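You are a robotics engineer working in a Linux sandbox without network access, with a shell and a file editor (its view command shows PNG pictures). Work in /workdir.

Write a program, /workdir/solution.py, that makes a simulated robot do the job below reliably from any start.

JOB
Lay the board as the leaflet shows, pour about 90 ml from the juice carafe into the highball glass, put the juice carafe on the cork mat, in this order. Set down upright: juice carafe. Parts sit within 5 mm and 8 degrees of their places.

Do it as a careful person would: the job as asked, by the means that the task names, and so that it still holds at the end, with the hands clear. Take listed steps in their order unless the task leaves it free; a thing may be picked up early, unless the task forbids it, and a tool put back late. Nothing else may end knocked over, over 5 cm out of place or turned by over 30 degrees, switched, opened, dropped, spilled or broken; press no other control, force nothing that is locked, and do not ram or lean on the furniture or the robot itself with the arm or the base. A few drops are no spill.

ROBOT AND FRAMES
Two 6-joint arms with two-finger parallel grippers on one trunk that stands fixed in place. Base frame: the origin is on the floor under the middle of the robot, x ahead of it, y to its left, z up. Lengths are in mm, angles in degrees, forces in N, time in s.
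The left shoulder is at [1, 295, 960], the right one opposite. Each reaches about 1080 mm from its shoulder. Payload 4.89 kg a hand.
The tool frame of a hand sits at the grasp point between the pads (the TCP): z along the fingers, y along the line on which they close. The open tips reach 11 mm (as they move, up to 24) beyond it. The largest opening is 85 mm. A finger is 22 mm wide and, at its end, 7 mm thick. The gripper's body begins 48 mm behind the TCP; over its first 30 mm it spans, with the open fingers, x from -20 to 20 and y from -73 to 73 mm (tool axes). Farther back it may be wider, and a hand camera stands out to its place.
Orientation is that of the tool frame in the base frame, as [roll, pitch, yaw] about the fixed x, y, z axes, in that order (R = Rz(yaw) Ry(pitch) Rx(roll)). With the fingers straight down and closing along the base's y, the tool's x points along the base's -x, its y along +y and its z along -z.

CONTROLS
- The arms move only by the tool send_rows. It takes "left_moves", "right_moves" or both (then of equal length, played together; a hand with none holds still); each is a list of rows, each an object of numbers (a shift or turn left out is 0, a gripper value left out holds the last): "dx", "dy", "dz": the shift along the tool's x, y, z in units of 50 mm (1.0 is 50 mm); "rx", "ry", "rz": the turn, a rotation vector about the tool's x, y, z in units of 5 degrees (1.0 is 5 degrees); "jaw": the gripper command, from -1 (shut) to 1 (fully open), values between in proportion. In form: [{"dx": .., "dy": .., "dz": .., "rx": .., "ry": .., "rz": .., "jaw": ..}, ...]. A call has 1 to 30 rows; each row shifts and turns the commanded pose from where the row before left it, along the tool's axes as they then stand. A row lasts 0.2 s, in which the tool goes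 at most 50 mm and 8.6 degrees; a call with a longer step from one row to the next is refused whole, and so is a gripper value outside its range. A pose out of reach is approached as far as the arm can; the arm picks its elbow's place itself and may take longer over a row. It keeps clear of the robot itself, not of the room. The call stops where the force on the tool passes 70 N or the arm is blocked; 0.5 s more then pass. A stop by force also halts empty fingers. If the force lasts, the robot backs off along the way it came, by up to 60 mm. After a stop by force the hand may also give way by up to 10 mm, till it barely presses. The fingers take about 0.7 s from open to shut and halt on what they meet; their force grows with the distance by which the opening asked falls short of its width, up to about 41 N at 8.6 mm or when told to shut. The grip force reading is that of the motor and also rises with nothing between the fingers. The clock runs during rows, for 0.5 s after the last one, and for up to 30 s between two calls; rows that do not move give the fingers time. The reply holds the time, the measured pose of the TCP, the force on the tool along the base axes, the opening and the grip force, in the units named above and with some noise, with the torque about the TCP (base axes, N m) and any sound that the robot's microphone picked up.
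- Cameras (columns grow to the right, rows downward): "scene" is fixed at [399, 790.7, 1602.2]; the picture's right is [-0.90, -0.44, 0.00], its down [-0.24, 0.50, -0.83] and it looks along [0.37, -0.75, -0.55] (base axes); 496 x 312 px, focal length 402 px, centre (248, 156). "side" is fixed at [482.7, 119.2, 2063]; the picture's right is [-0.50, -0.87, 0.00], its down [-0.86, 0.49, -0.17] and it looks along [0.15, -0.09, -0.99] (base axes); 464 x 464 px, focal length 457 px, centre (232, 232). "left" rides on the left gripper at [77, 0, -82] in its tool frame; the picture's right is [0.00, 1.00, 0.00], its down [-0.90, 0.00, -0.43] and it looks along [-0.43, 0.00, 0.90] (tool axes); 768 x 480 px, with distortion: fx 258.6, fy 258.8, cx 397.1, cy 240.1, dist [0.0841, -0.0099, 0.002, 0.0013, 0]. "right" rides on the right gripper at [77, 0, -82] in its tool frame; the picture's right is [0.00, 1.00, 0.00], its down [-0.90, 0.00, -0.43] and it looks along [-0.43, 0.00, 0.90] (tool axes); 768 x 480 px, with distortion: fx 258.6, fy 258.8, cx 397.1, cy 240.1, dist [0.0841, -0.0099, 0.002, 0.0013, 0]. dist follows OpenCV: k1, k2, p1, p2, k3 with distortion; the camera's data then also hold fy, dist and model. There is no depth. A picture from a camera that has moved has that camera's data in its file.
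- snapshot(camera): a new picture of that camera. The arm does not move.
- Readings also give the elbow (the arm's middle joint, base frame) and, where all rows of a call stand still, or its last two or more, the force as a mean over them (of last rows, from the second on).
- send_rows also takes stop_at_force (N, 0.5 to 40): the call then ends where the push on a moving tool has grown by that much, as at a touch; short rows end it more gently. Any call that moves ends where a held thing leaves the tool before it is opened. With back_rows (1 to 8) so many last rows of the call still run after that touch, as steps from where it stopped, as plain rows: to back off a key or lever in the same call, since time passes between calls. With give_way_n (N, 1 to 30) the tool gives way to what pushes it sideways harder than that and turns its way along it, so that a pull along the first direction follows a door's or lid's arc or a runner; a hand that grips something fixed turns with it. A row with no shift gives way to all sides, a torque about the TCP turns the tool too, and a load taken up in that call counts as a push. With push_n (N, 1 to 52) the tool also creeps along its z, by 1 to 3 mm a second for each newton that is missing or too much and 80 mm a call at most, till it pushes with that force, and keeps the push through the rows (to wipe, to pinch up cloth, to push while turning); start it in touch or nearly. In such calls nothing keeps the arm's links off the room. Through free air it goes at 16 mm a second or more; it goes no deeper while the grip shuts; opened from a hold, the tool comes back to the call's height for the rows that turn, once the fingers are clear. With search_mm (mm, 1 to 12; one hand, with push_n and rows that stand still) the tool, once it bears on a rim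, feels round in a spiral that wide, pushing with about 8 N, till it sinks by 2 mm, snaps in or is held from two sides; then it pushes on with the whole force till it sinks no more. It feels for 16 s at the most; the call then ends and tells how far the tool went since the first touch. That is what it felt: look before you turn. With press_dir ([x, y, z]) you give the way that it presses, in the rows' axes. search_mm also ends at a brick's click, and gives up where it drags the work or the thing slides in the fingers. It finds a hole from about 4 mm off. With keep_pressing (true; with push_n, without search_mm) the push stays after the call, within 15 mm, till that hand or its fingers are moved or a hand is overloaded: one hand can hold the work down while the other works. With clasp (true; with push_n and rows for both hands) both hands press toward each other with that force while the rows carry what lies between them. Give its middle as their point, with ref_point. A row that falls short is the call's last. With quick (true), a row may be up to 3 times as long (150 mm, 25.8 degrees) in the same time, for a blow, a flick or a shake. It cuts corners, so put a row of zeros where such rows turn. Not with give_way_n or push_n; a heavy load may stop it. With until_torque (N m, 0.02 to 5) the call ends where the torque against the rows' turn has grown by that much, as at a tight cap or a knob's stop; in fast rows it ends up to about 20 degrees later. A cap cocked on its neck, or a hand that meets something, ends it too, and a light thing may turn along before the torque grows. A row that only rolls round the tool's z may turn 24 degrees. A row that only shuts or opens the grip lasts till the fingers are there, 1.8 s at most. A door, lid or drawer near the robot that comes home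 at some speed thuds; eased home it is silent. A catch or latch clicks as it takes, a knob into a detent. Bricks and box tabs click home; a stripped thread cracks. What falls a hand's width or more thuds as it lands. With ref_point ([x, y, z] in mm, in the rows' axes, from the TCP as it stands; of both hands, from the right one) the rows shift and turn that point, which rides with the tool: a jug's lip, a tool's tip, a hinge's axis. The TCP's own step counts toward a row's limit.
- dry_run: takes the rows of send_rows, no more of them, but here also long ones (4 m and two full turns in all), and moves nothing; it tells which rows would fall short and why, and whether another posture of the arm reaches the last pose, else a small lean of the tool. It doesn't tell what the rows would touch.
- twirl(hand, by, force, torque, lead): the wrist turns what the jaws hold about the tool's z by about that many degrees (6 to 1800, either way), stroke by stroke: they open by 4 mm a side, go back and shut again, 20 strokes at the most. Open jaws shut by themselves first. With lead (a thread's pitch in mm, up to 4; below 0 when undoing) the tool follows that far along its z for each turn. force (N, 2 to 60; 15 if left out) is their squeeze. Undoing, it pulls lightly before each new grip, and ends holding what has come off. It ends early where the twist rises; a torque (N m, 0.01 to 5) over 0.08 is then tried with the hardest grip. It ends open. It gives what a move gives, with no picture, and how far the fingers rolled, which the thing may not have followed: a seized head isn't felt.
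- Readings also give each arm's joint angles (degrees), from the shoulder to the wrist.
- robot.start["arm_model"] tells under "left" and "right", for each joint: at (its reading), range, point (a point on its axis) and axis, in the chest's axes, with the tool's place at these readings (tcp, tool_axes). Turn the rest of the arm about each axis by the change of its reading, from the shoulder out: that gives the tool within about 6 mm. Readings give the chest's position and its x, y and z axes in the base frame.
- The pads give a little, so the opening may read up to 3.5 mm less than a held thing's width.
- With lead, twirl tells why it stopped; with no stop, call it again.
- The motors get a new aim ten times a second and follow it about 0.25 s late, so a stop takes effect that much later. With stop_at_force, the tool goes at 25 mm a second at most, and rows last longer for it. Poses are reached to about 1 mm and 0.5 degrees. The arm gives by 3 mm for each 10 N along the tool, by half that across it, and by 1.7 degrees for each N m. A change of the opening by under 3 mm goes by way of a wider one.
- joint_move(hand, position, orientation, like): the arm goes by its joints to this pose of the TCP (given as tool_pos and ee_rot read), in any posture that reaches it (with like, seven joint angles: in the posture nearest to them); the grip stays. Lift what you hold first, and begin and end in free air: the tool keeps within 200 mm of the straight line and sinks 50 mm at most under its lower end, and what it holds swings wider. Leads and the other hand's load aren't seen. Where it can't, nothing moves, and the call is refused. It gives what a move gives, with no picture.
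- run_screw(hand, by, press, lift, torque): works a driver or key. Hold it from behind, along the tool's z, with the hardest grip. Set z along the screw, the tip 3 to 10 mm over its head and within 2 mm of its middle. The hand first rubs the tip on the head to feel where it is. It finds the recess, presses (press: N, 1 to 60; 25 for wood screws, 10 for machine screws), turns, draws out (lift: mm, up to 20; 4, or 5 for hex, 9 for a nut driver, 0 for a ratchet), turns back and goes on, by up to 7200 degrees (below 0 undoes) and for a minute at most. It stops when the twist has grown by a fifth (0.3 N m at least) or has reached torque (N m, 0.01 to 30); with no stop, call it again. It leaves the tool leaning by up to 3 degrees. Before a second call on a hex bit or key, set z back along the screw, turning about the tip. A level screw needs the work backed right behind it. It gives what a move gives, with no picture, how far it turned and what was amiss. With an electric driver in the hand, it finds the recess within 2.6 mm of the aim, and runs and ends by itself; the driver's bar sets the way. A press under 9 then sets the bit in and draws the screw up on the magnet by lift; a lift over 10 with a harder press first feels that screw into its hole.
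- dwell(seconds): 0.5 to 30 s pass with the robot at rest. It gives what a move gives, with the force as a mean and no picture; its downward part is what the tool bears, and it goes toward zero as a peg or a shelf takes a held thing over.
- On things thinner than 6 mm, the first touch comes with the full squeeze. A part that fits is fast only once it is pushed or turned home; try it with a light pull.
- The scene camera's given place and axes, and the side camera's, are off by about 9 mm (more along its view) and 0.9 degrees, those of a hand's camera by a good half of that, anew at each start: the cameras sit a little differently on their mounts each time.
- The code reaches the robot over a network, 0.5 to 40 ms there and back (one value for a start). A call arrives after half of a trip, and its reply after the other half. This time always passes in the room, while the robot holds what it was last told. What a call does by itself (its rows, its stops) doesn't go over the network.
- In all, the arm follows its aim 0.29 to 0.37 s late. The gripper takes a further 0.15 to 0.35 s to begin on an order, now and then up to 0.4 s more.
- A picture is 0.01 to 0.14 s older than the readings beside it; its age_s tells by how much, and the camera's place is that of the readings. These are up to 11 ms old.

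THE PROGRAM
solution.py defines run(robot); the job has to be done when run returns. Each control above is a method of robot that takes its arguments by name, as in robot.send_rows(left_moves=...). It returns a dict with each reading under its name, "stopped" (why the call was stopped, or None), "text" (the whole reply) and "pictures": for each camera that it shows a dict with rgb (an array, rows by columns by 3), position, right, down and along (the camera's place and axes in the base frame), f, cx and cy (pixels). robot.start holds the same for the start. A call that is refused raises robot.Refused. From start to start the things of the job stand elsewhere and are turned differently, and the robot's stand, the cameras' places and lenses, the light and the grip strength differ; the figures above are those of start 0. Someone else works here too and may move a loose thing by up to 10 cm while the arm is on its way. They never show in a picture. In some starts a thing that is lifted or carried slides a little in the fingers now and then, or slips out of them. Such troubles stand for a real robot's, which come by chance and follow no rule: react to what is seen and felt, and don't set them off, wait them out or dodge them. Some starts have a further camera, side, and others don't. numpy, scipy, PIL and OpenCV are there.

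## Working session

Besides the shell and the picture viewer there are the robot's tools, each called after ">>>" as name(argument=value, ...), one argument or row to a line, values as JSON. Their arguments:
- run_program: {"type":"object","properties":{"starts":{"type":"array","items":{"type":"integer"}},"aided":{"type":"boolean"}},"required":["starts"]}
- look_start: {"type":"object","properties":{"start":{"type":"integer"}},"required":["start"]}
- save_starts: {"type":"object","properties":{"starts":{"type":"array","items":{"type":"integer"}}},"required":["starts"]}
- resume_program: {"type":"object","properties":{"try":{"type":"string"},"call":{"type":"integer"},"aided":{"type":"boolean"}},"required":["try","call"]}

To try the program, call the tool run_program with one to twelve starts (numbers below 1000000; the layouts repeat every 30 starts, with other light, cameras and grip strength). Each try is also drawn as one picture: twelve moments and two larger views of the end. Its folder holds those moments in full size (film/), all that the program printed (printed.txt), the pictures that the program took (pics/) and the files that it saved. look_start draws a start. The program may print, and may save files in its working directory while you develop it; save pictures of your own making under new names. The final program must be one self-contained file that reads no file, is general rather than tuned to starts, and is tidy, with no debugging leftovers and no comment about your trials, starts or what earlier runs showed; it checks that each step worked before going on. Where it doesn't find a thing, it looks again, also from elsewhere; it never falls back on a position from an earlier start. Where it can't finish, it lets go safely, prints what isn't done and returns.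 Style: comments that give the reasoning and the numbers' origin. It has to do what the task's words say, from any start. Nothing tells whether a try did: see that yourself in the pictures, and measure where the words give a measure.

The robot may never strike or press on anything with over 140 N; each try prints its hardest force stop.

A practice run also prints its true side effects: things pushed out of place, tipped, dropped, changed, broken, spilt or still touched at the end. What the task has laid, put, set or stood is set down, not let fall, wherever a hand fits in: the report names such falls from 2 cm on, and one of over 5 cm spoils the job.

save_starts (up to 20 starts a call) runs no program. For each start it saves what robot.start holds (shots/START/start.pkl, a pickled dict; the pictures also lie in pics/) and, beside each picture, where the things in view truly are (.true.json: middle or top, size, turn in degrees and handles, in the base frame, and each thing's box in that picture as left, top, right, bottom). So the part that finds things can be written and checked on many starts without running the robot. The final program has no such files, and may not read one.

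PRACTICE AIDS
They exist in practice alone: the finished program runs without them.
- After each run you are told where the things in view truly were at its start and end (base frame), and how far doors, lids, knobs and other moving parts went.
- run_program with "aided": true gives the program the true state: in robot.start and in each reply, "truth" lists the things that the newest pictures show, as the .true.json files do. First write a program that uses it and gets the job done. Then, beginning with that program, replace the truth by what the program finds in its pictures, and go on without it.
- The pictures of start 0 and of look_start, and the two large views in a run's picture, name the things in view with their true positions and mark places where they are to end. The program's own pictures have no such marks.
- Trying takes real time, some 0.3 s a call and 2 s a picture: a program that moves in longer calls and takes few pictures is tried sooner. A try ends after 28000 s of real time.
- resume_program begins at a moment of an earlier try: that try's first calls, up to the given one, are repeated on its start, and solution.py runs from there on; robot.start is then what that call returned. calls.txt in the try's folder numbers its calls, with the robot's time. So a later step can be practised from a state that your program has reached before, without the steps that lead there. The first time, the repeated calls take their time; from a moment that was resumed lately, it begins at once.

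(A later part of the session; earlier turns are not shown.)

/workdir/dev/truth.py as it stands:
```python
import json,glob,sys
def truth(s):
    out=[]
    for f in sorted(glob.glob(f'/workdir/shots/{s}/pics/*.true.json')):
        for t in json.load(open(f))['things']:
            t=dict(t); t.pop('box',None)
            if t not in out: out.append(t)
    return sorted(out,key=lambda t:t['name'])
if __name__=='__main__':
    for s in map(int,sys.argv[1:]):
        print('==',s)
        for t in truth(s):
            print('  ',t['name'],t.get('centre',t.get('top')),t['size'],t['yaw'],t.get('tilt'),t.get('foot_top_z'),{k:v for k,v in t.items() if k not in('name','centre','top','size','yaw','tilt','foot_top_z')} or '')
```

```bash
cd /workdir; cat dev/parts/5_motion.py dev/parts/6_eyes.py
```

```text
# ---------------------------------------------------------------- moving

QUICK, STEADY, GENTLE = (46.0, 8.0), (26.0, 7.0), (12.0, 3.0)      # mm and degrees to a row
STILL = {"dx": 0.0}


def blend(a, b, parts, upright=False, swing=None):
    """Poses at these parts of the way from a to b, turning about the vertical by swing.

    With upright the tool's lean turns along, so that what it holds is never tipped."""
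    (lean_a, yaw_a), (lean_b, yaw_b) = lean_and_yaw(a), lean_and_yaw(b)
    swing = wrapped(yaw_b - yaw_a) if swing is None else swing
    along = 1j * np.radians(swing) * upright
    poses = []
    for part in parts:
        lean = ((1 - part) * complex(*lean_a) * np.exp(part * along)
                + part * complex(*lean_b) * np.exp((part - 1) * along))
        poses.append(shift(*(1 - part) * a[:3, 3] + part * b[:3, 3])
                     @ leaning((lean.real, lean.imag), yaw_a + part * swing))
    return poses


def steps_between(a, b, pace):
    way = between(a, b)
    return max(length(way[:3, 3]) / pace[0], length(turn_of(way)) / pace[1])


def eased(a, b, pace, upright=False):
    """One pose a row from a to b, starting and ending slowly."""
    steps = steps_between(a, b, pace)
    count = int(np.ceil(steps + min(steps, 2.0)))
    speed = np.minimum(np.minimum(np.arange(count), np.arange(count)[::-1]) + 1, 3)
    return blend(a, b, np.cumsum(speed) / max(speed.sum(), 1), upright)


def other(hand):
    return HANDS[hand == "left"]


class Arms:
    """Moves the hands, and keeps the latest readings and the poses last commanded."""

    def __init__(self, robot):
        self.robot, self.read = robot, robot.start
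        self.aim = {hand: self.pose(hand) for hand in HANDS}
        self.base = {hand: np.add(robot.start["chest position"],
                                  robot.start["arm_model"][hand]["point"][0]) for hand in HANDS}

    def pose(self, hand):
        pose = shift(*self.read[hand + "_tool_pos"])
        pose[:3, :3] = Rotation.from_euler("xyz", self.read[hand + "_ee_rot"], True).as_matrix()
        return pose

    def opening(self, hand):
        return self.read[hand + "_width"]

    def send(self, hand, rows, **options):
        self.read = self.robot.send_rows(**{hand + "_moves": rows}, **options)
        if self.read["stopped"]:
            self.aim[hand] = self.pose(hand)
        return self.read["stopped"]

    def follow(self, hand, poses, **options):
        """Go through the poses, one a row. Returns why the arm stopped early, if it did."""
        rows = []
        for pose in poses:
            # A step that is too long for a row is split.
            count = max(int(np.ceil(steps_between(self.aim[hand], pose, (49.5, 8.5)))), 1)
            for part in blend(self.aim[hand], pose, np.arange(1, count + 1) / count):
                step = between(self.aim[hand], part)
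                rows.append(dict(zip(("dx", "dy", "dz", "rx", "ry", "rz"),
                                     np.r_[step[:3, 3] / 50, turn_of(step) / 5].tolist())))
                self.aim[hand] = part
        for first in range(0, len(rows), 30):
            if self.send(hand, rows[first:first + 30], **options):
                return self.read["stopped"]
        if steps_between(self.pose(hand), self.aim[hand], (8.0, 4.0)) > 1:
            self.aim[hand] = self.pose(hand)
            return "it fell short"
        return None

    def move(self, hand, stations, pace=QUICK, upright=False):
        """Go straight from one station to the next."""
        legs = [eased(a, b, pace, upright) for a, b in zip([self.aim[hand], *stations], stations)]
        while legs:
            poses = legs.pop(0)
            while legs and len(poses) + len(legs[0]) <= 30:     # a call ends at a station
                poses += legs.pop(0)
            why = self.follow(hand, poses)
            if why:
                raise Failed(f"the {hand} arm stopped on its way: {why}")

    def settle(self, hand, pose):
        """Come exactly to a pose: a quick move ends up to 2.5 mm off."""
        self.move(hand, [pose], GENTLE)
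        for _ in range(2):
            self.rest(hand, 1)
            self.aim[hand] = self.pose(hand)
            if steps_between(self.aim[hand], pose, (0.45, 0.25)) < 1:
                break
            self.follow(hand, [pose])

    def feel(self, hand, pose, force=3.0, step=1.5):
        """Go slowly toward a pose until something is touched. Returns whether it was."""
        count = int(np.ceil(steps_between(self.aim[hand], pose, (step, 1.0))))
        poses = blend(self.aim[hand], pose, np.arange(1, count + 1) / count)
        return bool(self.follow(hand, poses, stop_at_force=force))

    def rest(self, hand, rows=2):
        self.send(hand, [STILL] * rows)

    def jaws(self, hand, opening):
        self.send(hand, [{"jaw": float(2 * opening / WIDE_OPEN - 1)}])
        return self.opening(hand)


class Room:
    """What stands where, and how the arms get past it."""

    def __init__(self, arms):
        self.arms, self.things = arms, []
        self.held = dict.fromkeys(HANDS)

    def all(self, kind):
        return [thing for thing in self.things if thing.kind == kind]

    def the(self, kind):
        if not self.all(kind):
            raise Failed(f"the {kind} was not found")
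        return self.all(kind)[0]

    def besides(self, thing):
        """The other things that stand about."""
        return [each for each in self.things if each is not thing and each.in_hand is None]

    def balls(self, hand, poses, opening, load=None):
        on_tool = hand_balls(round(opening))
        if load:
            points = apply(load.in_hand, SURFACE[load.kind])
            on_tool = np.vstack([on_tool, np.c_[points, np.zeros(len(points))]])
        return np.concatenate([carried(poses, on_tool), solve_arm(self.arms.base[hand], poses)[1]], 1)

    def crowding(self, hand, poses, opening, load=None, near=(), things=None):
        """How tight each pose is: 0 in the open, infinite out of reach or in contact.

        The fingers and the load may touch the things named in near, and the counter."""
        poses = np.reshape(poses, (-1, 4, 4))
        joints = solve_arm(self.arms.base[hand], poses)[0]
        slack = np.minimum(joints - JOINT_LOW, JOINT_HIGH - joints)
        cost = np.where(slack.min(1) > 0, 0.5 * (np.maximum(1 - slack / 18, 0) ** 2).sum(1), np.inf)
        reached = np.flatnonzero(slack.min(1) > 0)
        balls = self.balls(hand, poses[reached], opening, load)
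        centres, radii = balls[..., :3], balls[..., 3]
        bulky = radii > 0

        def penalty(gaps, wished):
            tight = np.maximum(1 - gaps / wished, 0).max(1, initial=0)
            return np.where(gaps.min(1, initial=np.inf) > 1.5, 2 * tight ** 2, np.inf)

        cost[reached] += penalty(np.where(bulky, centres[..., 2] - radii - COUNTER, np.inf), 14.0)
        for thing in self.things if things is None else things:
            if thing.in_hand is None:
                surface = thing.surface()
                close = np.all((centres > surface.min(0) - 85) & (centres < surface.max(0) + 85), -1)
                close &= bulky | (thing not in near)
                gaps = np.full(close.shape, np.inf)
                gaps[close] = thing.distance(centres[close]) - radii[close]
                cost[reached] += penalty(gaps, 10.0 if thing in near else 12.0 + radii / 4)
        return cost

    def gap_between_arms(self, hand, poses, opening=WIDE_OPEN, other_pose=None, other_opening=WIDE_OPEN):
        other_pose = self.arms.aim[other(hand)] if other_pose is None else other_pose
        theirs = self.balls(other(hand), other_pose[None], other_opening)[0]
        theirs = theirs[theirs[:, 3] > 0]
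        ours = self.balls(hand, np.reshape(poses, (-1, 4, 4)), opening)
        ours = ours[:, ours[0, :, 3] > 0, None]
        return (length(ours[..., :3] - theirs[:, :3]) - ours[..., 3] - theirs[:, 3]).min((1, 2))

    def route(self, hand, start, goal, opening, load=None, things=None, alone=False):
        """Stations of the shortest way that keeps its distance, or None.

        A way may rise, draw back toward the shoulder, step aside, or turn the long way round.
        An open vessel stays upright, and rather goes round things than over them."""
        upright = bool(load) and load.kind in ROUND
        swing = wrapped(lean_and_yaw(goal)[1] - lean_and_yaw(start)[1])
        across = np.cross(UP, goal[:3, 3] - start[:3, 3]) / max(apart(start, goal), 1.0)

        def drawn_up(pose, rise, back):
            inward = (self.arms.base[hand] - pose[:3, 3])[:2]
            top = pose[2, 3] if rise is None else max(start[2, 3], goal[2, 3]) + rise
            return shift(*back * inward / length(inward), top - pose[2, 3]) @ pose

        def detour(rise, back, aside, extra_turn):
            climb = 0.0 if rise is None else 0.05 + rise / (150.0 if upright else 500.0)
            return climb + back / 600.0 + abs(aside) / 500.0 + 0.2 * extra_turn

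        best, least = None, np.inf
        for way in sorted(product((None, 0, 40, 90, 150), (0, 110), (0, -70, 70, -150, 150), (0, 1)),
                          key=lambda way: detour(*way)):
            if detour(*way) >= least:
                break
            rise, back, aside, extra_turn = way
            stations = [start, drawn_up(start, rise, back), drawn_up(goal, rise, back), goal]
            if aside or extra_turn:
                long_way = swing - 360 * extra_turn * np.sign(swing)
                middle = blend(*stations[1:3], [0.5], upright, long_way)[0]
                stations.insert(2, shift(*aside * across) @ middle)
            if not in_range(solve_arm(self.arms.base[hand], np.array(stations[1:]))[0]).all():
                continue
            poses = np.array([pose for a, b in zip(stations, stations[1:])
                              for pose in eased(a, b, (20.0, 9.0), upright)[1:]] + [goal])
            joints = solve_arm(self.arms.base[hand], poses)[0]
            if in_range(joints).all() and (alone or self.gap_between_arms(hand, poses).min() > 20):
                cost = detour(*way) + self.crowding(hand, poses, opening, load, (), things).sum()
                if cost < least:
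                    best, least = stations[1:], cost
        return best

    def go(self, hand, goal):
        arms, load = self.arms, self.held[hand]
        stations = self.route(hand, arms.aim[hand], goal, arms.opening(hand), load)
        if stations is None:
            raise Failed(f"the {hand} arm finds no free way")
        upright = bool(load) and load.kind in ROUND
        arms.move(hand, stations, STEADY if load else QUICK, upright)

    def park(self, hand):
        """Take the hand back before its own shoulder, high over the counter's edge."""
        base = self.arms.base[hand]
        goal = shift(base[0] + 300, base[1] * 1.2, COUNTER + 330) @ DOWN
        if steps_between(self.arms.aim[hand], goal, QUICK) > 0.5:
            self.go(hand, goal)


# ---------------------------------------------------------------- looking

# Yaw of the tool, its lean away from the camera's side, and its height over the counter. Turns,
# leans and heights must all differ to pin down a camera; the lowest clears the carafe by 75 mm.
SURVEY = ((0, 12, 300), (80, -10, 260), (160, 0, 235), (30, 20, 235), (-70, 10, 280), (0, 0, 260))

# The least score that counts as a sighting, in the order of search: what is found hides what
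# stands behind it from the searches that follow. Bare marble and look-alikes score less.
LEAST_SCORE = {"leaflet": 0.4, "carafe": 0.42, "glass": 0.37, "tumbler": 0.3, "board": 0.5, "pan": 0.35,
               "mat": 0.55, "ramekin": 0.48, "cup": 0.22, "wedge": 0.25, "straw": 0.36, "rest": 0.45,
               "cube": 0.18}


class Eyes:
    """Takes the pictures and keeps the room's things up to date."""

    def __init__(self, room):
        self.room, self.arms = room, room.arms
        pictures = self.arms.read["pictures"]
        self.cameras = {name: Camera(picture, self.arms.pose(name) if name in HANDS else None)
                        for name, picture in pictures.items()}
        self.calibrated, self.expected = False, {"cube": CUBES}
        area = work_area([View(self.cameras[name], pictures[name]) for name in pictures])
        self.area = area[np.min([length(area - base) for base in self.arms.base.values()], 0) < REACH]

    def snap(self, hand, masked=True):
        """A picture from the hand, once it has come to rest."""
        self.arms.rest(hand)
        picture = self.arms.robot.snapshot(camera=hand)["pictures"][hand]
        return View(self.cameras[hand], picture, self.arms.pose(hand), self.arms.opening(hand),
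                    self.room.held[hand] if masked else None)

    def sight(self, hand, poses, points):
        """How well each point would show from each pose of the hand: 0 if not, 1 from 300 mm."""
        camera = self.cameras[hand]
        eyes = poses @ camera.on_tool @ camera.mount()
        away = points - eyes[:, None, :3, 3]
        load = self.room.held[hand]
        free = camera.past_fingers(self.arms.opening(hand), load and apply(load.in_hand, SURFACE[load.kind]))
        shown = sample(cv2.erode(free, disc(12)), camera.pixels(away @ eyes[:, :3, :3]))
        return shown * np.minimum(300 * -away[..., 2] / length(away) ** 2, 1.0) ** 2

    def sweep(self, area, turned=0.0):
        """Pictures that together show all of the area several times."""
        views, unseen = [], np.exp(-(length(area - area.mean(0)) / 450) ** 2)   # most in the middle
        spots = level_grid(area.min(0)[:2] - 100, area.max(0)[:2] + 100, COUNTER, 50.0).reshape(-1, 3)
        for hand, other in (HANDS, HANDS[::-1]):
            self.room.park(other)
            # Each arm sees to its own side, and stays short of the leaflet's top edge.
            ours, theirs = [length(area - self.arms.base[h]) for h in (hand, other)]
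            share = np.clip(1 + (theirs - ours) / 300, 0.1, 1.0)
            near = spots[(length(spots - self.arms.base[hand]) < 760) & (spots[:, 0] > 250)]
            for yaw, lean, height in SURVEY:
                attitude = turn("z", turned + yaw * (1 if hand == "left" else -1)) @ leaning((lean, 0), 0)
                poses = np.array([shift(*spot + height * UP) @ attitude for spot in near])
                poses = poses[(self.room.crowding(hand, poses, WIDE_OPEN) < 0.2)
                              & (self.room.gap_between_arms(hand, poses) > 80)]
                if len(poses):
                    sights = self.sight(hand, poses, area)
                    best = (sights @ (unseen * share)).argmax()
                    unseen *= 1 - 0.9 * sights[best]
                    self.room.go(hand, poses[best])
                    views.append(self.snap(hand))
        return views

    def missing(self):
        return [kind for kind in LEAST_SCORE if len(self.room.all(kind)) < self.expected.get(kind, 1)]

    def find_missing(self, area, views):
        for kind in self.missing():
            for sighting in find(kind, area, views, self.room.besides(None)):
                new = all(apart(sighting.pose, twin.pose) > CUBE for twin in self.room.all(kind))
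                if new and sighting.score > LEAST_SCORE[kind] and kind in self.missing():
                    self.room.things.append(Thing(kind, sighting.pose))

    def survey(self):
        """Calibrate the hand cameras and find everything; look from more sides if need be."""
        views = []
        for turned in (0.0, 40.0, -40.0):
            views += self.sweep(self.area, turned)
            if not self.calibrated:
                for camera in {view.camera for view in views}:
                    camera.balance([view.rgb for view in views if view.camera is camera])
                self.calibrated = calibrate(views, self.area) < 0.5
            if self.calibrated:
                self.find_missing(self.area, views)
                if not self.missing():
                    return

    def look_round(self, hand, points, count):
        """Close pictures of the points, each from a new side."""
        room, load, middle = self.room, self.room.held[hand], points.mean(0)
        on_tool = self.cameras[hand].on_tool
        if load and load.kind in ROUND:
            attitudes = [leaning(*lean_and_yaw(self.arms.aim[hand]))]
        else:
            attitudes = [leaning((lean, 0), 0) for lean in (0, 25)]
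        spread = length(points - middle).max()
        # The middle of the points on a ray through the picture's free upper half.
        poses = np.array([shift(*middle) @ turn("z", yaw) @ attitude @ shift(*-apply(on_tool, far * np.array(ray)))
                          for attitude, yaw, far, ray in product(
                              attitudes, range(0, 360, 30), (170 + spread, 250 + spread),
                              ((0, -0.15, 1), (0, -0.45, 0.9), (-0.6, -0.25, 0.75), (0.6, -0.25, 0.75)))])
        poses = poses[room.crowding(hand, poses, self.arms.opening(hand), load) < 0.1]
        eyes = (poses @ on_tool)[:, :3, 3]
        worth = self.sight(hand, poses, points).mean(1) if len(poses) else np.zeros(0)
        for thing in room.besides(None):
            if thing.distance(middle) > 35:
                worth *= [1 - thing.hides(points, eye).mean() for eye in eyes]
        sides = (eyes - middle) / length(eyes - middle)[:, None]
        views = []
        while len(views) < count and worth.max(initial=0) > 0.02:
            way = np.array([steps_between(self.arms.aim[hand], pose, QUICK) for pose in poses])
            best = (worth / (30 + way)).argmax()
            if room.route(hand, self.arms.aim[hand], poses[best], self.arms.opening(hand), load):
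                room.go(hand, poses[best])
                views.append(self.snap(hand))
                worth *= np.minimum(length(sides - sides[best]) / 0.6, 1)
            worth[best] = 0
        return views

    def sees(self, thing, views):
        """Whether the thing is about where it was; if so, its pose is brought up to date."""
        sighting = fit(thing.kind, thing.pose, views, self.room.besides(thing))
        if sighting.score > LEAST_SCORE[thing.kind] and sighting.seen > 0.4:
            thing.pose = sighting.pose
        return thing.pose is sighting.pose

    def search(self, thing, hand):
        """Look for a thing that is not where it was: first around there, then everywhere."""
        self.room.things.remove(thing)
        around = np.vstack([ring(radius, COUNTER, 12, thing.pose[:2, 3]) for radius in (60, 130)])
        self.find_missing(around, self.look_round(hand, around + SURFACE[thing.kind][:, 2].max() * UP, 3))

    def confirm(self, thing, hand, view):
        """Make sure of a thing that is about to be touched."""
        if not self.sees(thing, [view]):
            self.search(thing, hand)
            raise Failed(f"the {thing.kind} did not show where it had been")
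```

```bash
cd /workdir; cat dev/parts/7_planning.py dev/parts/8_job.py
```

```text
# ---------------------------------------------------------------- choosing a grip

# width: what the fingers read on the thing; before, squeeze, after: the openings asked on the way
# in, to hold (about 5 N for each mm short) and to let go; height: where the pads take it; below:
# how far under that they may reach; lift: what takes it clear of the board, the pan or a rim.
Hold = namedtuple("Hold", "width before squeeze after height below lift tilts")
HOLDS = {
    "glass": Hold(58.8, 85, 0, 76, 123, 20, 40, (0, -15, 15, -30, 30, -45, 45)),
    "carafe": Hold(57.8, 85, 0, 78, 119, 20, 40, (0, -30, 30, -45, 45)),
    "ramekin": Hold(50.8, 70, 46, 62, 24, 12, 40, (0, -15, 15, -30, 30, -45, 45)),
    "cube": Hold(27.9, 48, 23, 33, 20, 9, 42, (0, -10, 15, 30, 42, -38, -50)),
    "wedge": Hold(21.9, 40, 16.5, 32, 28.5, 8.5, 40, (0, -15, 15, -30, 30, -40, 40)),
    "lying wedge": Hold(56.0, 68, 53.5, 66, 2.0, 1.5, 55, (0, -12, 12)),
    "straw": Hold(7.6, 24, 3, 16, 0, 3, 40, (0, -8, 8)),
}
STAND_OFF = 70.0                 # from here the camera sees the thing past the fingertips
Grip = namedtuple("Grip", "hold pose cost")     # the tool's pose in the thing's frame
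Plan = namedtuple("Plan", "cost hand grip symmetry goal")


def is_lying(kind, pose):
    return kind == "wedge" and pose[2, 2] < 0.7


def pinch(hold, tilt):
    """The tool over a point that its pads are to take, tilted about the line they close on."""
    off_middle = np.clip(tilt / 8, -4, 4) * (hold.below < 10)      # toward the pads' lower corner
    depth = (hold.below - (PAD_HALF - abs(off_middle)) * sin(abs(tilt))) / cos(tilt)
    return leaning((tilt, 0), 0) @ shift(-off_middle, 0, depth - tip_reach(hold.width))


def grips_of(kind, lying=False):
    hold = HOLDS["lying wedge" if lying else kind]
    if lying:       # only by its two tips; the faces of a lying wedge slope away from the pads
        frames = [(turn("x", WEDGE_LYING) @ placed(0, 3, hold.height, yaw), 0) for yaw in (90, -90)]
    elif kind == "straw":       # off its middle, the knuckles pass the glass more easily
        frames = [(shift(x), abs(x) / 200) for x in (0, -14, 14, -28, 28)]
    elif kind == "carafe":      # no pad may lie on the spout
        frames = [(placed(0, 0, hold.height, yaw + back), (yaw / 120) ** 2)
                  for yaw in (0, -20, 20, -40, 40, -56, 56) for back in (0, 180)]
    else:
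        frames = [(shift(z=hold.height), 0)]
    return [Grip(hold, frame @ pinch(hold, tilt), cost + 0.3 * (tilt / max(hold.tilts)) ** 2)
            for frame, cost in frames for tilt in hold.tilts]


def symmetries(kind, lying=False):
    """The turns that leave a thing as it is."""
    if kind == "straw":
        return [turn("z", yaw) @ turn("x", roll) for yaw in (0, 180) for roll in (0, -12, 12, -24, 24, -36, 36)]
    step = 360 if lying else {"carafe": 360, "wedge": 180, "cube": 90}.get(kind, 15)
    return [turn("z", yaw) for yaw in range(0, 360, step)]


def backed(pose, distance=STAND_OFF):
    return pose @ shift(z=-distance)


class Planner:
    """Chooses hand and grip. A destination is a function of both that lists (cost, goal)."""

    def __init__(self, room, area):
        self.room, self.area = room, area

    def in_and_out(self, hand, tools, opening, lift, near, things):
        """The cost of coming to each tool pose along the fingers, and of rising from it."""
        tools = np.array(tools)
        along = [self.room.crowding(hand, backed(tools, back), opening, None, near, things)
                 for back in (0, 15, 35, STAND_OFF)]
        upward = [self.room.crowding(hand, raised(tools, part * lift), opening, None, near, things)
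                  for part in (0.5, 1)]
        return np.max(along + upward, 0)

    def onto(self, thing, goals, near=()):
        """The destination that sets the thing down at any one of the goals."""
        def destination(hand, grip):
            costs = self.in_and_out(hand, np.array(goals) @ grip.pose, grip.hold.after, grip.hold.lift,
                                    near, self.room.besides(thing))
            return [(cost, goal) for cost, goal in zip(costs, goals) if cost < np.inf]
        return destination

    def direct(self, thing, pose, destination, known=None):
        """The best plan for one hand to take the thing from this pose to the destination."""
        known = {} if known is None else known
        lying, there = is_lying(thing.kind, pose), Thing(thing.kind, pose)
        others, turns = self.room.besides(thing), symmetries(thing.kind, lying)
        under = [each for each in others if each.kind in ("board", "mat") and ground(pose[:3, 3], [each]) > COUNTER]
        plans = []
        for hand, (index, grip) in product(HANDS, enumerate(grips_of(thing.kind, lying))):
            costs = self.in_and_out(hand, pose @ np.array(turns) @ grip.pose, grip.hold.before,
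                                    grip.hold.lift, [there, *under], [there, *others])
            for cost, symmetry in zip(costs, turns):
                if cost < np.inf:
                    if (hand, index) not in known:
                        known[hand, index] = destination(hand, grip)
                    cost += grip.cost + 1 - symmetry[2, 2]
                    plans += [Plan(cost + more + abs(wrapped(yaw_of(goal) - yaw_of(pose @ symmetry))) / 900,
                                   hand, grip, symmetry, goal) for more, goal in known[hand, index]]
        for plan in sorted(plans, key=lambda plan: plan.cost)[:12]:
            load, hold = Thing(thing.kind, pose, np.linalg.inv(plan.grip.pose)), plan.grip.hold
            ends = [raised(end @ plan.grip.pose, hold.lift) for end in (pose @ plan.symmetry, plan.goal)]
            if self.room.route(plan.hand, *ends, hold.width, load, others, alone=True):
                return plan
        return None

    def free_spots(self, thing, lying, toward, count):
        """Poses on bare counter, in roomy spots near a point, where the thing could wait."""
        edge = ConvexHull(self.area[:, :2]).equations
        spots = self.area[(self.area[:, :2] @ edge[:, :2].T + edge[:, 2]).max(1) < -60]
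        space = np.min([each.distance(spots) for each in self.room.besides(thing)], 0)
        space -= length(SURFACE[thing.kind][:, :2]).max()
        worth = np.where(space > 22, np.minimum(space, 70) - length(spots[:, :2] - toward) / 4, -np.inf)
        rest = turn("x", -WEDGE_LYING * lying) @ shift(z=STRAW_R * (thing.kind == "straw"))
        poses = []
        while len(poses) < 12 * count and worth.max() > -np.inf:
            spot = spots[worth.argmax()]
            worth[length(spots - spot) < 110] = -np.inf
            if ground(spot, self.room.things) == COUNTER:
                poses += [placed(*spot, yaw) @ rest for yaw in range(0, 360, 30)]
        return poses

    def plan(self, thing, destination):
        """A plan, and whether it only goes as far as a spot where the thing is gripped anew."""
        known = {}
        best, halfway = self.direct(thing, thing.pose, destination, known), False
        least = best.cost if best else np.inf
        if least > 2.0:
            both_reach = np.mean(list(self.room.arms.base.values()), 0)[:2] + (500, 0)
            spots = self.free_spots(thing, is_lying(thing.kind, thing.pose), both_reach, 3)
            onward = [(self.direct(thing, spot, destination, known), spot)
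                      for spot in spots[::1 if thing.kind in SYMMETRY else 12]]
            for second, spot in sorted([pair for pair in onward if pair[0]], key=lambda pair: pair[0].cost):
                first = second.cost + 1.5 < least and self.direct(thing, thing.pose, self.onto(thing, [spot]))
                if first and first.cost + second.cost + 1.5 < least:
                    best, halfway, least = first, True, first.cost + second.cost + 1.3
        if best is None:
            raise Failed(f"no grip takes the {thing.kind} to its place")
        return best, halfway


# ---------------------------------------------------------------- the job

LIP_SHORT, LIP_OVER = 19.0, 14.0     # the lip pours from here, short of the glass's axis and over its rim
# The carafe's tilt against the level of the juice that stays in it.
TILTS, LEVELS = (59.0, 74.0, 84.0), (92.0, 52.0, 25.0)
ML_PER_MM = np.pi * CARAFE_BORE ** 2 / 1000


def pouring(mouth, tilt):
    """The carafe at a tilt; mouth is the middle of the glass's rim, x the way the juice goes.

    Till the juice nears the lip, the carafe keeps higher and farther back, clear of the glass."""
    early = max(56.0 - tilt, 0.0)
    lip = shift(-LIP_SHORT - early ** 2 / 70, 0, LIP_OVER + min(1.2 * early, 40.0))
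    return mouth @ lip @ turn("y", tilt) @ shift(-SPOUT, 0, -ROUND["carafe"][1])


class Job:
    def __init__(self, robot):
        self.arms = Arms(robot)
        self.room = Room(self.arms)
        self.eyes = Eyes(self.room)
        self.planner = Planner(self.room, self.eyes.area)
        self.holds = {}
        self.full_level, self.poured = None, 0.0

    # ---- where things belong

    def places(self, kind):
        """What the thing goes on, and the poses there that are equally right."""
        around = [turn("z", yaw) for yaw in range(0, 360, 180 if kind in ("wedge", "straw") else 15)]
        base = self.room.the({"cube": "glass", "wedge": "glass", "carafe": "mat"}.get(kind, "board"))
        if kind == "wedge":
            place = on_rim(base, yaw_of(self.room.the("board").pose) + 180)
        else:
            # The fingers do not fit into the glass: a cube is let go 10 mm into its mouth.
            place = base.pose @ shift(*{"glass": (*GLASS_SEAT, SEAT), "ramekin": (*RAMEKIN_SEAT, SEAT),
                                        "straw": (*GROOVE, SEAT + STRAW_R), "carafe": (0, 0, MAT[2]),
                                        "cube": (0, 0, ROUND["glass"][1] - 10)}[kind])
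        return base, [place @ each for each in around]

    def in_place(self, kind):
        if kind == "cube":
            return self.eyes.expected["cube"] == 0
        pose, place = self.room.the(kind).pose, self.places(kind)[1][0]
        askew = abs(wrapped(yaw_of(pose) - yaw_of(place), 180)) * (kind not in ROUND)
        return length(pose[:3, 3] - place[:3, 3]) < 4.0 and askew < 6.0

    # ---- taking and letting go

    def grip(self, hand):
        return Grip(self.holds[hand], np.linalg.inv(self.room.held[hand].in_hand), 0.0)

    def holding(self, hand, hold):
        opening = self.arms.opening(hand)
        return max(hold.width - 3.5, hold.squeeze + 0.8) < opening < hold.width + 3.5

    def take(self, hand, thing, grip):
        """Shut the fingers on the thing."""
        self.arms.jaws(hand, grip.hold.squeeze)
        self.arms.rest(hand, 1)
        if not self.holding(hand, grip.hold):
            found = self.arms.opening(hand)
            self.arms.jaws(hand, grip.hold.before)
            self.arms.move(hand, [backed(self.arms.aim[hand])], GENTLE)
            raise Failed(f"the fingers shut to {found:.0f} mm, which is not the {thing.kind}")
        self.room.held[hand], self.holds[hand] = thing, grip.hold
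        thing.in_hand = np.linalg.inv(grip.pose)
        thing.pose = self.arms.pose(hand) @ thing.in_hand

    def forget_load(self, hand):
        thing, self.room.held[hand] = self.room.held[hand], None
        thing.pose, thing.in_hand = self.arms.pose(hand) @ thing.in_hand, None
        return thing

    def let_go(self, hand):
        self.forget_load(hand)
        self.arms.jaws(hand, self.holds[hand].after)
        self.arms.move(hand, [backed(self.arms.aim[hand])], GENTLE)

    def pick(self, thing, plan):
        arms, room, eyes, hand, hold = self.arms, self.room, self.eyes, plan.hand, plan.grip.hold
        room.park(other(hand))
        arms.jaws(hand, hold.before)
        planned = thing.pose
        room.go(hand, backed(planned @ plan.symmetry @ plan.grip.pose))
        eyes.confirm(thing, hand, eyes.snap(hand))
        if steps_between(planned, thing.pose, (4.0, 7.0)) > 1:
            raise Failed(f"the {thing.kind} lies otherwise than the grip was chosen for")
        tool = thing.pose @ plan.symmetry @ plan.grip.pose
        arms.settle(hand, backed(tool, min(hold.below * 2 + 12, 55)))
        if arms.feel(hand, tool, 5.0, 3.0) and length(between(arms.pose(hand), tool)[:3, 3]) > 2.5:
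            arms.move(hand, [backed(tool)], GENTLE)
            eyes.search(thing, hand)
            raise Failed(f"the fingers met something on their way round the {thing.kind}")
        self.take(hand, thing, plan.grip)
        if thing.kind != "cube" and eyes.sees(thing, [eyes.snap(hand, masked=False)]):
            thing.in_hand = between(arms.pose(hand), thing.pose)
        arms.move(hand, [raised(arms.aim[hand], hold.lift)], (7.0, 3.0))

    def choose(self, hand, destination):
        """The goal of the destination that suits the hand best, with the grip that it has."""
        thing, grip, here = self.room.held[hand], self.grip(hand), self.arms.aim[hand]
        options = sorted(destination(hand, grip),
                         key=lambda pair: pair[0] + steps_between(here, pair[1] @ grip.pose, QUICK) / 80)
        for _, goal in options[:8]:
            if self.room.route(hand, here, raised(goal @ grip.pose, grip.hold.lift), grip.hold.width, thing):
                return goal
        return None

    def set_aside(self, hand, spots=None):
        """Stand what the hand holds on the bare counter."""
        thing, grip = self.room.held[hand], self.grip(hand)
        lying = grip.hold is HOLDS["lying wedge"]
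        spots = spots or self.planner.free_spots(thing, lying, self.arms.aim[hand][:2, 3], 5)
        goal = self.choose(hand, self.planner.onto(thing, spots))
        if goal is None:
            raise Failed(f"there is no free spot for the {thing.kind}")
        tool = goal @ grip.pose
        self.room.go(hand, raised(tool, grip.hold.lift))
        self.arms.move(hand, [raised(tool, 12)], GENTLE)
        self.arms.feel(hand, raised(tool, -6))
        self.let_go(hand)
        thing.pose = goal

    def lower(self, hand, tool):
        """Lower the load onto its place; if it lands on an edge, try a little to each side."""
        arms, kind = self.arms, self.room.held[hand].kind
        # How far over its place a thing can first touch, and how high it may end. The straw is
        # let go 6 mm over the groove's floor, where the fingertips meet the board.
        edge, slack = {"wedge": (NOTCH, 4.0), "cube": (10.0, 3.0), "straw": (7.0, 9.0),
                       "carafe": (6.0, 12.0)}.get(kind, (BOARD[2] - SEAT, 3.5))
        for aside in [(0, 0, 0), *ring(2.2, 0, 6), *ring(4.4, 0, 10)]:
            above = shift(*aside) @ raised(tool, edge + 5)
            arms.settle(hand, above)
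            touched = arms.feel(hand, shift(*aside) @ raised(tool, 0 if kind == "cube" else -5))
            if not self.holding(hand, self.holds[hand]):
                raise Failed(f"the {kind} left the fingers")
            height = arms.pose(hand)[2, 3] - tool[2, 3]
            if height < slack and (touched or kind == "cube"):
                return
            arms.move(hand, [above], GENTLE)
            if not touched:
                break
        arms.move(hand, [raised(tool, self.holds[hand].lift)], GENTLE)
        raise Failed(f"the {kind} ended {height:.0f} mm over its place")

    def put(self, hand):
        """Set what the hand holds on its place, and see that it is there."""
        arms, room, eyes, thing = self.arms, self.room, self.eyes, self.room.held[hand]
        base, goals = self.places(thing.kind)
        goal = self.choose(hand, self.planner.onto(thing, goals, [base]))
        if goal is None:
            return self.set_aside(hand)
        room.go(hand, raised(goal @ self.grip(hand).pose, self.holds[hand].lift))
        on_base = between(base.pose, goal)
        eyes.confirm(base, hand, eyes.snap(hand))
        goal = base.pose @ on_base
        self.lower(hand, goal @ self.grip(hand).pose)
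        self.let_go(hand)
        thing.pose = goal
        if thing.kind == "cube":
            room.things.remove(thing)
            eyes.expected["cube"] -= 1
            eyes.snap(hand)
        else:
            eyes.confirm(thing, hand, eyes.snap(hand))

    # ---- a wedge that lies on its side

    def to_other_hand(self, thing):
        """The destination that holds a lying wedge up for the other hand to take by its peel."""
        def destination(hand, grip):
            inward = -np.sign(self.arms.base[hand][1])
            tools = [placed(x, -inward * y, COUNTER + 230, inward * yaw) @ leaning((lean, 0), 0)
                     for x, y, yaw, lean in product((480, 580), (-40, 40), (70, 90), (40, 55))]
            costs = self.planner.in_and_out(hand, tools, grip.hold.after, 0, (), self.room.besides(thing))
            goals = [tool @ np.linalg.inv(grip.pose) for tool in tools]
            takers = self.takers(other(hand), thing)
            options = [(cost + self.receiving(other(hand), takers, goal, tool)[0], goal)
                       for cost, goal, tool in zip(costs, goals, tools)]
            return [option for option in options if option[0] < np.inf]
        return destination

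    def takers(self, hand, thing):
        """The grips by the peel with which this hand can seat the wedge, each with that cost."""
        base, goals = self.places("wedge")
        onto = self.planner.onto(thing, goals, [base])
        return [Grip(grip.hold, symmetry @ grip.pose, grip.cost + cost) for grip in grips_of("wedge")
                for cost in sorted(cost for cost, _ in onto(hand, grip))[:1] for symmetry in symmetries("wedge")]

    def receiving(self, hand, grips, wedge, giver):
        """The cost and the grip with which the hand best takes the wedge from the giving tool."""
        if not grips:
            return np.inf, None
        tools = [wedge @ grip.pose for grip in grips]
        opening = HOLDS["wedge"].before
        gaps = self.room.gap_between_arms(hand, tools, opening, giver, HOLDS["lying wedge"].after)
        costs = self.planner.in_and_out(hand, tools, opening, 0, (), self.room.besides(self.room.the("wedge")))
        costs = np.where(gaps > 3, costs + [grip.cost for grip in grips], np.inf)
        return costs.min(), grips[costs.argmin()]

    def hand_over(self, giver):
        arms, room, taker, thing = self.arms, self.room, other(giver), self.room.held[giver]
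        goal = self.choose(giver, self.to_other_hand(thing))
        if goal is None:
            return self.set_aside(giver)
        room.go(giver, goal @ self.grip(giver).pose)
        _, grip = self.receiving(taker, self.takers(taker, thing), goal, arms.aim[giver])
        arms.jaws(taker, grip.hold.before)
        room.go(taker, backed(goal @ grip.pose))
        self.eyes.snap(taker)
        tool = arms.pose(giver) @ thing.in_hand @ grip.pose
        arms.settle(taker, backed(tool, 20))
        arms.feel(taker, tool, 5.0, 3.0)
        self.take(taker, thing, grip)
        room.held[giver] = None
        arms.jaws(giver, 76)
        for hand in (giver, taker):
            arms.move(hand, [backed(arms.aim[hand], 50)], GENTLE)
        self.eyes.snap(taker, masked=False)
        room.park(giver)

    # ---- pouring

    def over_glass(self, thing):
        """The destination that stands the carafe beside the glass, where it can tip to pour."""
        glass, away = self.room.the("glass"), yaw_of(self.room.the("board").pose) + 180
        # The carafe keeps 70 degrees or more from the wedge's side of the rim.
        mouths = [placed(*glass.pose[:3, 3] + ROUND["glass"][1] * UP, away + off) for off in range(-110, 111, 10)]

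        def destination(hand, grip):
            if grip.pose[0, 2] < -0.1 or grip.pose[0, 0] > 0:   # the hand and its camera stay behind
                return []
            load = Thing("carafe", thing.pose, np.linalg.inv(grip.pose))
            costs = np.max([self.room.crowding(hand, [pouring(mouth, tilt) @ grip.pose for mouth in mouths],
                                               grip.hold.width, load, [glass], self.room.besides(thing))
                            for tilt in (0, 25, 50, 65, 80)], 0)
            return [(cost, raised(pouring(mouth, 0), -grip.hold.lift))
                    for cost, mouth in zip(costs, mouths) if cost < np.inf]
        return destination

    def level(self, hand):
        self.arms.rest(hand, 5)
        view = self.eyes.snap(hand, masked=False)
        level = juice_level(self.arms.pose(hand) @ self.room.held[hand].in_hand, view)
        if level is None:
            raise Failed("the level of the juice does not show")
        return level

    def pour(self, hand):
        arms, room, glass = self.arms, self.room, self.room.the("glass")
        goal = self.choose(hand, self.over_glass(room.held[hand]))
        if goal is None:
            return self.set_aside(hand)
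        room.go(hand, raised(goal @ self.grip(hand).pose, self.holds[hand].lift))
        level = self.level(hand)
        self.full_level = self.full_level or level
        mouth = placed(*glass.pose[:3, 3] + ROUND["glass"][1] * UP, yaw_of(goal))
        last = np.interp(POUR_ML / ML_PER_MM - self.full_level, np.negative(LEVELS), TILTS)

        def tip(first, second, step):
            tilts = np.linspace(first, second, int(abs(second - first) / step) + 2)[1:]
            why = arms.follow(hand, [pouring(mouth, tilt) @ self.grip(hand).pose for tilt in tilts])
            if why:
                raise Failed(f"the pour was stopped: {why}")

        tip(0, 52, 3.0)
        tip(52, last, 0.4)
        arms.rest(hand, 15)
        tip(last, 0, 3.0)
        self.poured = (self.full_level - self.level(hand)) * ML_PER_MM
        print(f"Poured {self.poured:.0f} ml.")

    # ---- the steps in their order

    def step(self, kind):
        """Do the next part of bringing a thing to its place."""
        room, planner = self.room, self.planner
        to_pour = kind == "carafe" and self.poured < POUR_ML - 25
        for hand, load in room.held.items():
            if load and load.kind != kind:
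                return self.set_aside(hand)
            if load:
                lying = self.holds[hand] is HOLDS["lying wedge"]
                return self.hand_over(hand) if lying else self.pour(hand) if to_pour else self.put(hand)
        base, goals = self.places(kind)
        thing = room.the(kind)
        destination = (self.to_other_hand(thing) if is_lying(kind, thing.pose) else
                       self.over_glass(thing) if to_pour else planner.onto(thing, goals, [base]))
        plan, halfway = planner.plan(thing, destination)
        self.pick(thing, plan)
        if halfway:
            self.set_aside(plan.hand, [plan.goal])

    def work(self):
        self.eyes.survey()
        for kind in ("glass", "cube", "wedge", "ramekin", "straw", "carafe"):
            for _ in range(16 if kind == "cube" else 9):
                try:
                    if self.in_place(kind) and not any(self.room.held.values()):
                        break
                    self.step(kind)
                except Failed as why:
                    print(f"Once more: {why}.")
                    self.recover()
        for hand in HANDS:
            self.room.park(hand)

    def recover(self):
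        for hand in HANDS:
            if self.room.held[hand]:
                self.arms.rest(hand, 4)
                if not self.holding(hand, self.holds[hand]):
                    thing = self.forget_load(hand)
                    self.arms.jaws(hand, self.holds[hand].before)
                    self.arms.move(hand, [backed(self.arms.aim[hand], 50)], GENTLE)
                    self.eyes.search(thing, hand)
        if self.eyes.missing() and not any(self.room.held.values()):
            self.eyes.survey()


def run(robot):
    Job(robot).work()
```

```bash
cd /workdir; cat dev/lib.py dev/logtail.py dev/fake.py dev/t_plan.py dev/t_find.py; ls runs
```

```text
import glob,sys,pickle,time,os
sys.path.insert(0,'/workdir/dev')
for _f in sorted(glob.glob('/workdir/dev/parts/*.py')): exec(compile(open(_f).read(),_f,'exec'))
np.set_printoptions(suppress=True,precision=2,linewidth=180)
from mont import mont
from truth import truth
KINDS={'serving board':'board','highball glass':'glass','large ice cube':'cube','notched orange wedge':'wedge','almond ramekin':'ramekin','copper straw':'straw','juice carafe':'carafe','cork mat':'mat','ice pan':'pan','rocks glass':'tumbler','garnish cup':'cup','straw rest':'rest','drink leaflet':'leaflet'}
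def start(s): return pickle.load(open(f'/workdir/shots/{s}/start.pkl','rb'))
def tool_of(d,h):
    T=shift(*d[h+'_tool_pos']); T[:3,:3]=Rotation.from_euler('xyz',d[h+'_ee_rot'],degrees=True).as_matrix(); return T
def true_pose(t):
    k=KINDS.get(t['name']); c=np.array(t.get('centre',t.get('top')),float); yaw=t['yaw']
    if k=='mat': return placed(c[0],c[1],945,yaw)
    if k=='straw': return placed(*c,yaw)
    if k=='wedge': return placed(*c,yaw)@turn('x',-69 if t['tilt']>50 else 0)@shift(z=-15.5)
    if k=='leaflet': return placed(c[0],c[1],945,yaw+90)@shift(-98.6)
    if k=='carafe': yaw-=90
    return placed(c[0],c[1],t['foot_top_z'][0],yaw)
def true_things(T): return [Thing(KINDS[t['name']],true_pose(t)) for t in T if t['name'] in KINDS and not (t['name']=='cork mat' and 'top' not in t)]
def rundir(s,run=None): return sorted(glob.glob('/workdir/runs/%s_start%d'%('*' if run is None else '%03d'%run,s)))[-1]
def readlog(d):
    L=pickle.load(open(d+'/log.pkl','rb'))
    return L
def dec(p): return dict(p,rgb=cv2.imdecode(p['rgb'],1))
class Log:
    def __init__(s,d,cal=True):
        s.dir=d; s.L=L=readlog(d); st=L[0]
        s.cams={n:Camera(dec(p),tool_of(st,n) if n in HANDS else None) for n,p in st['pictures'].items()}
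        s.first=[View(s.cams[n],dec(p)) for n,p in st['pictures'].items()]
        a=work_area(s.first); s.area=a[np.minimum(length(a-[60,420,960]),length(a-[60,-420,960]))<REACH]
        s.views=[]; last=st; s.things=[]
        for e in L[1:]:
            if e['call']!='snapshot': last=e if 'left_width' in e else last; continue
            n,p=list(e['pictures'].items())[0]
            v=View(s.cams[n],dec(p),tool_of(last,n) if n in HANDS else None,last.get(n+'_width',85.)); s.views.append(v); META[v]=dict(name=n,read=last,truth=e.get('truth',[]),where=e['where'],n=e['n'],note=e.get('note'))
        s.survey=[]
        for v in s.views:
            if 'sweep' not in META[v]['where']: break
            s.survey.append(v)
        for T in [st.get('truth',[])]+[META[v]['truth'] for v in s.survey]:
            for t in true_things(T):
                if not any(o.kind==t.kind and apart(o.pose,t.pose)<10 for o in s.things): s.things.append(t)
        for h in HANDS:
            s.cams[h].balance([v.rgb for v in s.survey if v.camera is s.cams[h]])
        s.flip=False
        if cal:
            f=d+'/cal.pkl'
            if not os.path.exists(f):
                r=calibrate(s.survey,s.area); pickle.dump(({h:s.cams[h].error for h in HANDS},r),open(f,'wb'))
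            m,s.res=pickle.load(open(f,'rb'))
            for h in HANDS: s.cams[h].error=m[h]
            for t in s.things:
                if t.kind=='wedge' and t.pose[2,2]<.9:
                    c=apply(t.pose,(0,0,15.5)); alt=shift(*c)@turn('z',180)@shift(*-c)@t.pose
                    if fit('wedge',alt,s.survey,(),(.3,)).score>fit('wedge',t.pose,s.survey,(),(.3,)).score: t.pose=alt; s.flip=True
import weakref
META=weakref.WeakKeyDictionary()
def bgr(v): return v.rgb[:,:,::-1].copy()
def err(kind,pose,true):
    d=pose[:3,3]-true[:3,3]; a=wrapped(yaw_of(pose)-yaw_of(true),180 if kind=='wedge' and true[2,2]>.9 else SYMMETRY[kind]) if kind in SYMMETRY else 0
    return np.r_[d,a]
SURV=(60,61,62,63,64,65,66,67,71,73,76,81)
def pmap(f,xs):
    import multiprocessing as mp
    cv2.setNumThreads(0)
    with mp.get_context('fork').Pool(2,maxtasksperchild=1) as p: return p.map(f,xs,1)

def overlay(v,kind,poses,size=240,mm=110):
    c=apply(poses[0],SURFACE[kind].mean(0)); px=v.pixels(c); k=size/mm*length(v.eye()-c)/258*(v.local(c)[2]/length(v.eye()-c))
    im=cv2.warpAffine(np.uint8(np.clip(bgr(v)/np.exp(v.camera.white[::-1])*190,0,255)),np.array([[k,0,size/2-k*px[0]],[0,k,size/2-k*px[1]]]),(size,size),flags=cv2.INTER_CUBIC)
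    for P,col in zip(poses,((0,200,0),(255,0,0),(0,0,255))):
        for f,pts,_ in marks_of(kind,apply(np.linalg.inv(P),v.eye())):
            if f=='edge':
                for q in (v.pixels(apply(P,pts.mean(1)))-px)*k+size/2: cv2.circle(im,tuple(q.round().astype(int).tolist()),1,col,-1)
    return im
def nearest(views,kind,pose,n=2):
    S=apply(pose,SURFACE[kind]); return sorted([v for v in views if v.at(v.free,S).mean()>.6],key=lambda v:length(v.eye()-S.mean(0)))[:n]


# ======== development only: log of pictures, readings and truth
import pickle as _pickle, time as _time, traceback as _tb
class _Spy:
    def __init__(s, robot):
        s._r = robot; s.start = robot.start; s.Refused = robot.Refused; s.log = []; s.last = robot.start; s.n = 0
        s._keep('start', {}, robot.start)
    def _keep(s, name, kw, r):
        e = {k: v for k, v in r.items() if k not in ('pictures', 'text')}
        e['call'] = name; e['n'] = s.n; e['cpu'] = _time.process_time(); s.n += 1
        e['kw'] = {k: (len(v) if k.endswith('moves') else v) for k, v in kw.items()}
        e['where'] = [f.name for f in _tb.extract_stack()[:-2] if 'solution' in f.filename or f.filename.startswith('<')]
        e['pictures'] = {c: dict(p, rgb=cv2.imencode('.png', p['rgb'])[1]) for c, p in (r.get('pictures') or {}).items()}
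        s.log.append(e); s.last = r
    def __getattr__(s, name):
        def call(**kw):
            r = getattr(s._r, name)(**kw); s._keep(name, kw, r); return r
        return call
_run = run
def run(robot):
    global SPY
    SPY = spy = _Spy(robot); t = _time.time()
    try: _run(spy)
    finally:
        _pickle.dump(spy.log, open('log.pkl', 'wb'))
        print('real %.0f cpu %.0f sim %.0f calls %d' % (_time.time() - t, _time.process_time(), [e['time'] for e in spy.log if 'time' in e][-1], spy.n))
# kinematic stand-in for dry testing of the planner
class FakeRobot:
    class Refused(Exception): pass
    def __init__(s,n):
        s.start=start(n); s.r={k:v for k,v in s.start.items()}; s.P={}; s.rows=0; s.calls=0
        for h in HANDS:
            T=shift(*s.r[h+'_tool_pos']); T[:3,:3]=Rotation.from_euler('xyz',s.r[h+'_ee_rot'],degrees=True).as_matrix(); s.P[h]=T
    def send_rows(s,**kw):
        s.calls+=1
        for h in HANDS:
            rows=kw.get(h+'_moves',[]); assert len(rows)<=30
            for r in rows:
                d=50*np.array([r.get(k,0) for k in('dx','dy','dz')]); w=5*np.array([r.get(k,0) for k in('rx','ry','rz')])
                assert length(d)<=50 and length(w)<=8.6,(d,w)
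                s.P[h]=s.P[h]@shift(*d)@spin(w); s.rows+=1
                if 'jaw' in r: s.r[h+'_width']=(r['jaw']+1)*42.5
            s.r[h+'_tool_pos']=s.P[h][:3,3]; s.r[h+'_ee_rot']=Rotation.from_matrix(s.P[h][:3,:3]).as_euler('xyz',True)
        s.r['time']=s.rows*.2+s.calls*.5
        return dict(s.r)
    def snapshot(s,camera):
        s.seen=getattr(s,'seen',[])+[(camera,s.P[camera])]; return {'pictures':s.start['pictures']}
import os; os.environ['OPENBLAS_NUM_THREADS']='1'
exec(open('/workdir/dev/lib.py').read()); exec(open('/workdir/dev/fake.py').read())
def one(s):
    g=Log(rundir(s)); job=Job(FakeRobot(s%30)); room=job.room; room.things=g.things; out=f'{s}:'; t0=time.time()
    for kind in ('glass','cube','cube','cube','cube','wedge','ramekin','straw','carafe'):
        base,goals=job.places(kind); th=room.the(kind)
        dest=job.to_other_hand(th) if is_lying(kind,th.pose) else job.over_glass(th) if kind=='carafe' else job.planner.onto(th,goals,[base])
        try:
            p,half=job.planner.plan(th,dest); out+=' %s%s:%s%.1f%s'%(kind[:2],'*'*int(is_lying(kind,th.pose)),p.hand[0].upper(),p.cost,'+'*half)
            if kind=='carafe' and not half: out+=' tilt%d az%d mat%d'%(length(lean_and_yaw(p.grip.pose)[0]),lean_and_yaw(p.grip.pose)[1],len(job.planner.onto(th,goals,[base])(p.hand,p.grip)))
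        except Failed as e: out+=' %s:FAIL'%kind[:2]
        if kind=='cube': room.things.remove(th)
        else: th.pose=goals[0]
    return out+' t%.0f'%(time.time()-t0)
print('\n'.join(pmap(one,eval(sys.argv[1]) if len(sys.argv)>1 else SURV)))
import os; os.environ['OPENBLAS_NUM_THREADS']='1'
exec(open('/workdir/dev/lib.py').read())
ORDER=['leaflet','carafe','glass','tumbler','board','pan','mat','ramekin','cup','wedge','straw','rest','cube']
K=sys.argv[1].split(','); SS=eval(sys.argv[2]) if len(sys.argv)>2 else SURV
def one(s):
    g=Log(rundir(s)); R={'ims':[]}
    for k in K:
        t0=time.time(); others=[t for t in g.things if ORDER.index(t.kind)<ORDER.index(k)]; T=[t for t in g.things if t.kind==k]
        S=find(k,g.area,g.survey,others,16 if k=='cube' else 2 if k=='wedge' else 6); r=[]
        for t in T:
            m=[x for x in S if apart(x.pose,t.pose)<20]
            r.append((m[0].score,*err(k,m[0].pose,t.pose)) if m else (0,0,0,0,0))
            if not m or length(r[-1][1:3])>2.5 or abs(r[-1][4])>8 or (k=='wedge' and r[-1][0]<.5): R['ims']+=[(overlay(v,k,[t.pose]+[x.pose for x in m[:1]],mm=3*length(SURFACE[k]).max()),f'{s} {k} miss') for v in nearest(g.survey,k,t.pose)]
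        F=[x for x in S if all(apart(x.pose,t.pose)>=20 for t in T)]
        if F and F[0].score>.8*min([x[0] for x in r if x[0]],default=0): R['ims']+=[(overlay(v,k,[F[0].pose],mm=3*length(SURFACE[k]).max()),f'{s} {k} false') for v in nearest(g.survey,k,F[0].pose,1)]
        R[k]=(r,max([x.score for x in S if all(apart(x.pose,t.pose)>=20 for t in T)],default=0),time.time()-t0)
    return R
RR=pmap(one,SS)
for k in K:
    r=np.array([x for R in RR for x in R[k][0]]); print(k,'t%.1f'%np.mean([R[k][2] for R in RR]),'true',(100*r[:,0]).astype(int),'false',np.array([100*R[k][1] for R in RR]).astype(int),'rms',np.sqrt((r[:,1:]**2).mean(0)).round(1),'max',np.abs(r[:,1:]).max(0).round(1))
I=[x for R in RR for x in R['ims']][:24]
if I: mont([a for a,_ in I],'/workdir/v/a.png',6,1,[a for _,a in I])
003_start0
004_start16
005_start0
006_start2
007_start23
008_start18
009_start18
010_start18
011_start30
011_start31
011_start32
011_start33
012_start60
012_start61
012_start62
012_start63
012_start64
012_start65
012_start66
012_start67
012_start71
012_start73
012_start76
012_start81
```

```bash
cd /workdir; cat > dev/build.sh <<'E'
#!/bin/sh
cd /workdir
if [ "$1" = final ]; then cat dev/parts/*.py > solution.py; else cat dev/parts/*.py $@ dev/logtail.py > solution.py; fi
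python3 -m py_compile solution.py && wc -l solution.py
E
chmod +x dev/build.sh; dev/build.sh; df -h /workdir | tail -1; du -sh runs
```

```text
1741 solution.py
/dev/vda        252G  2.0G   80G   3% /
479M	runs
```

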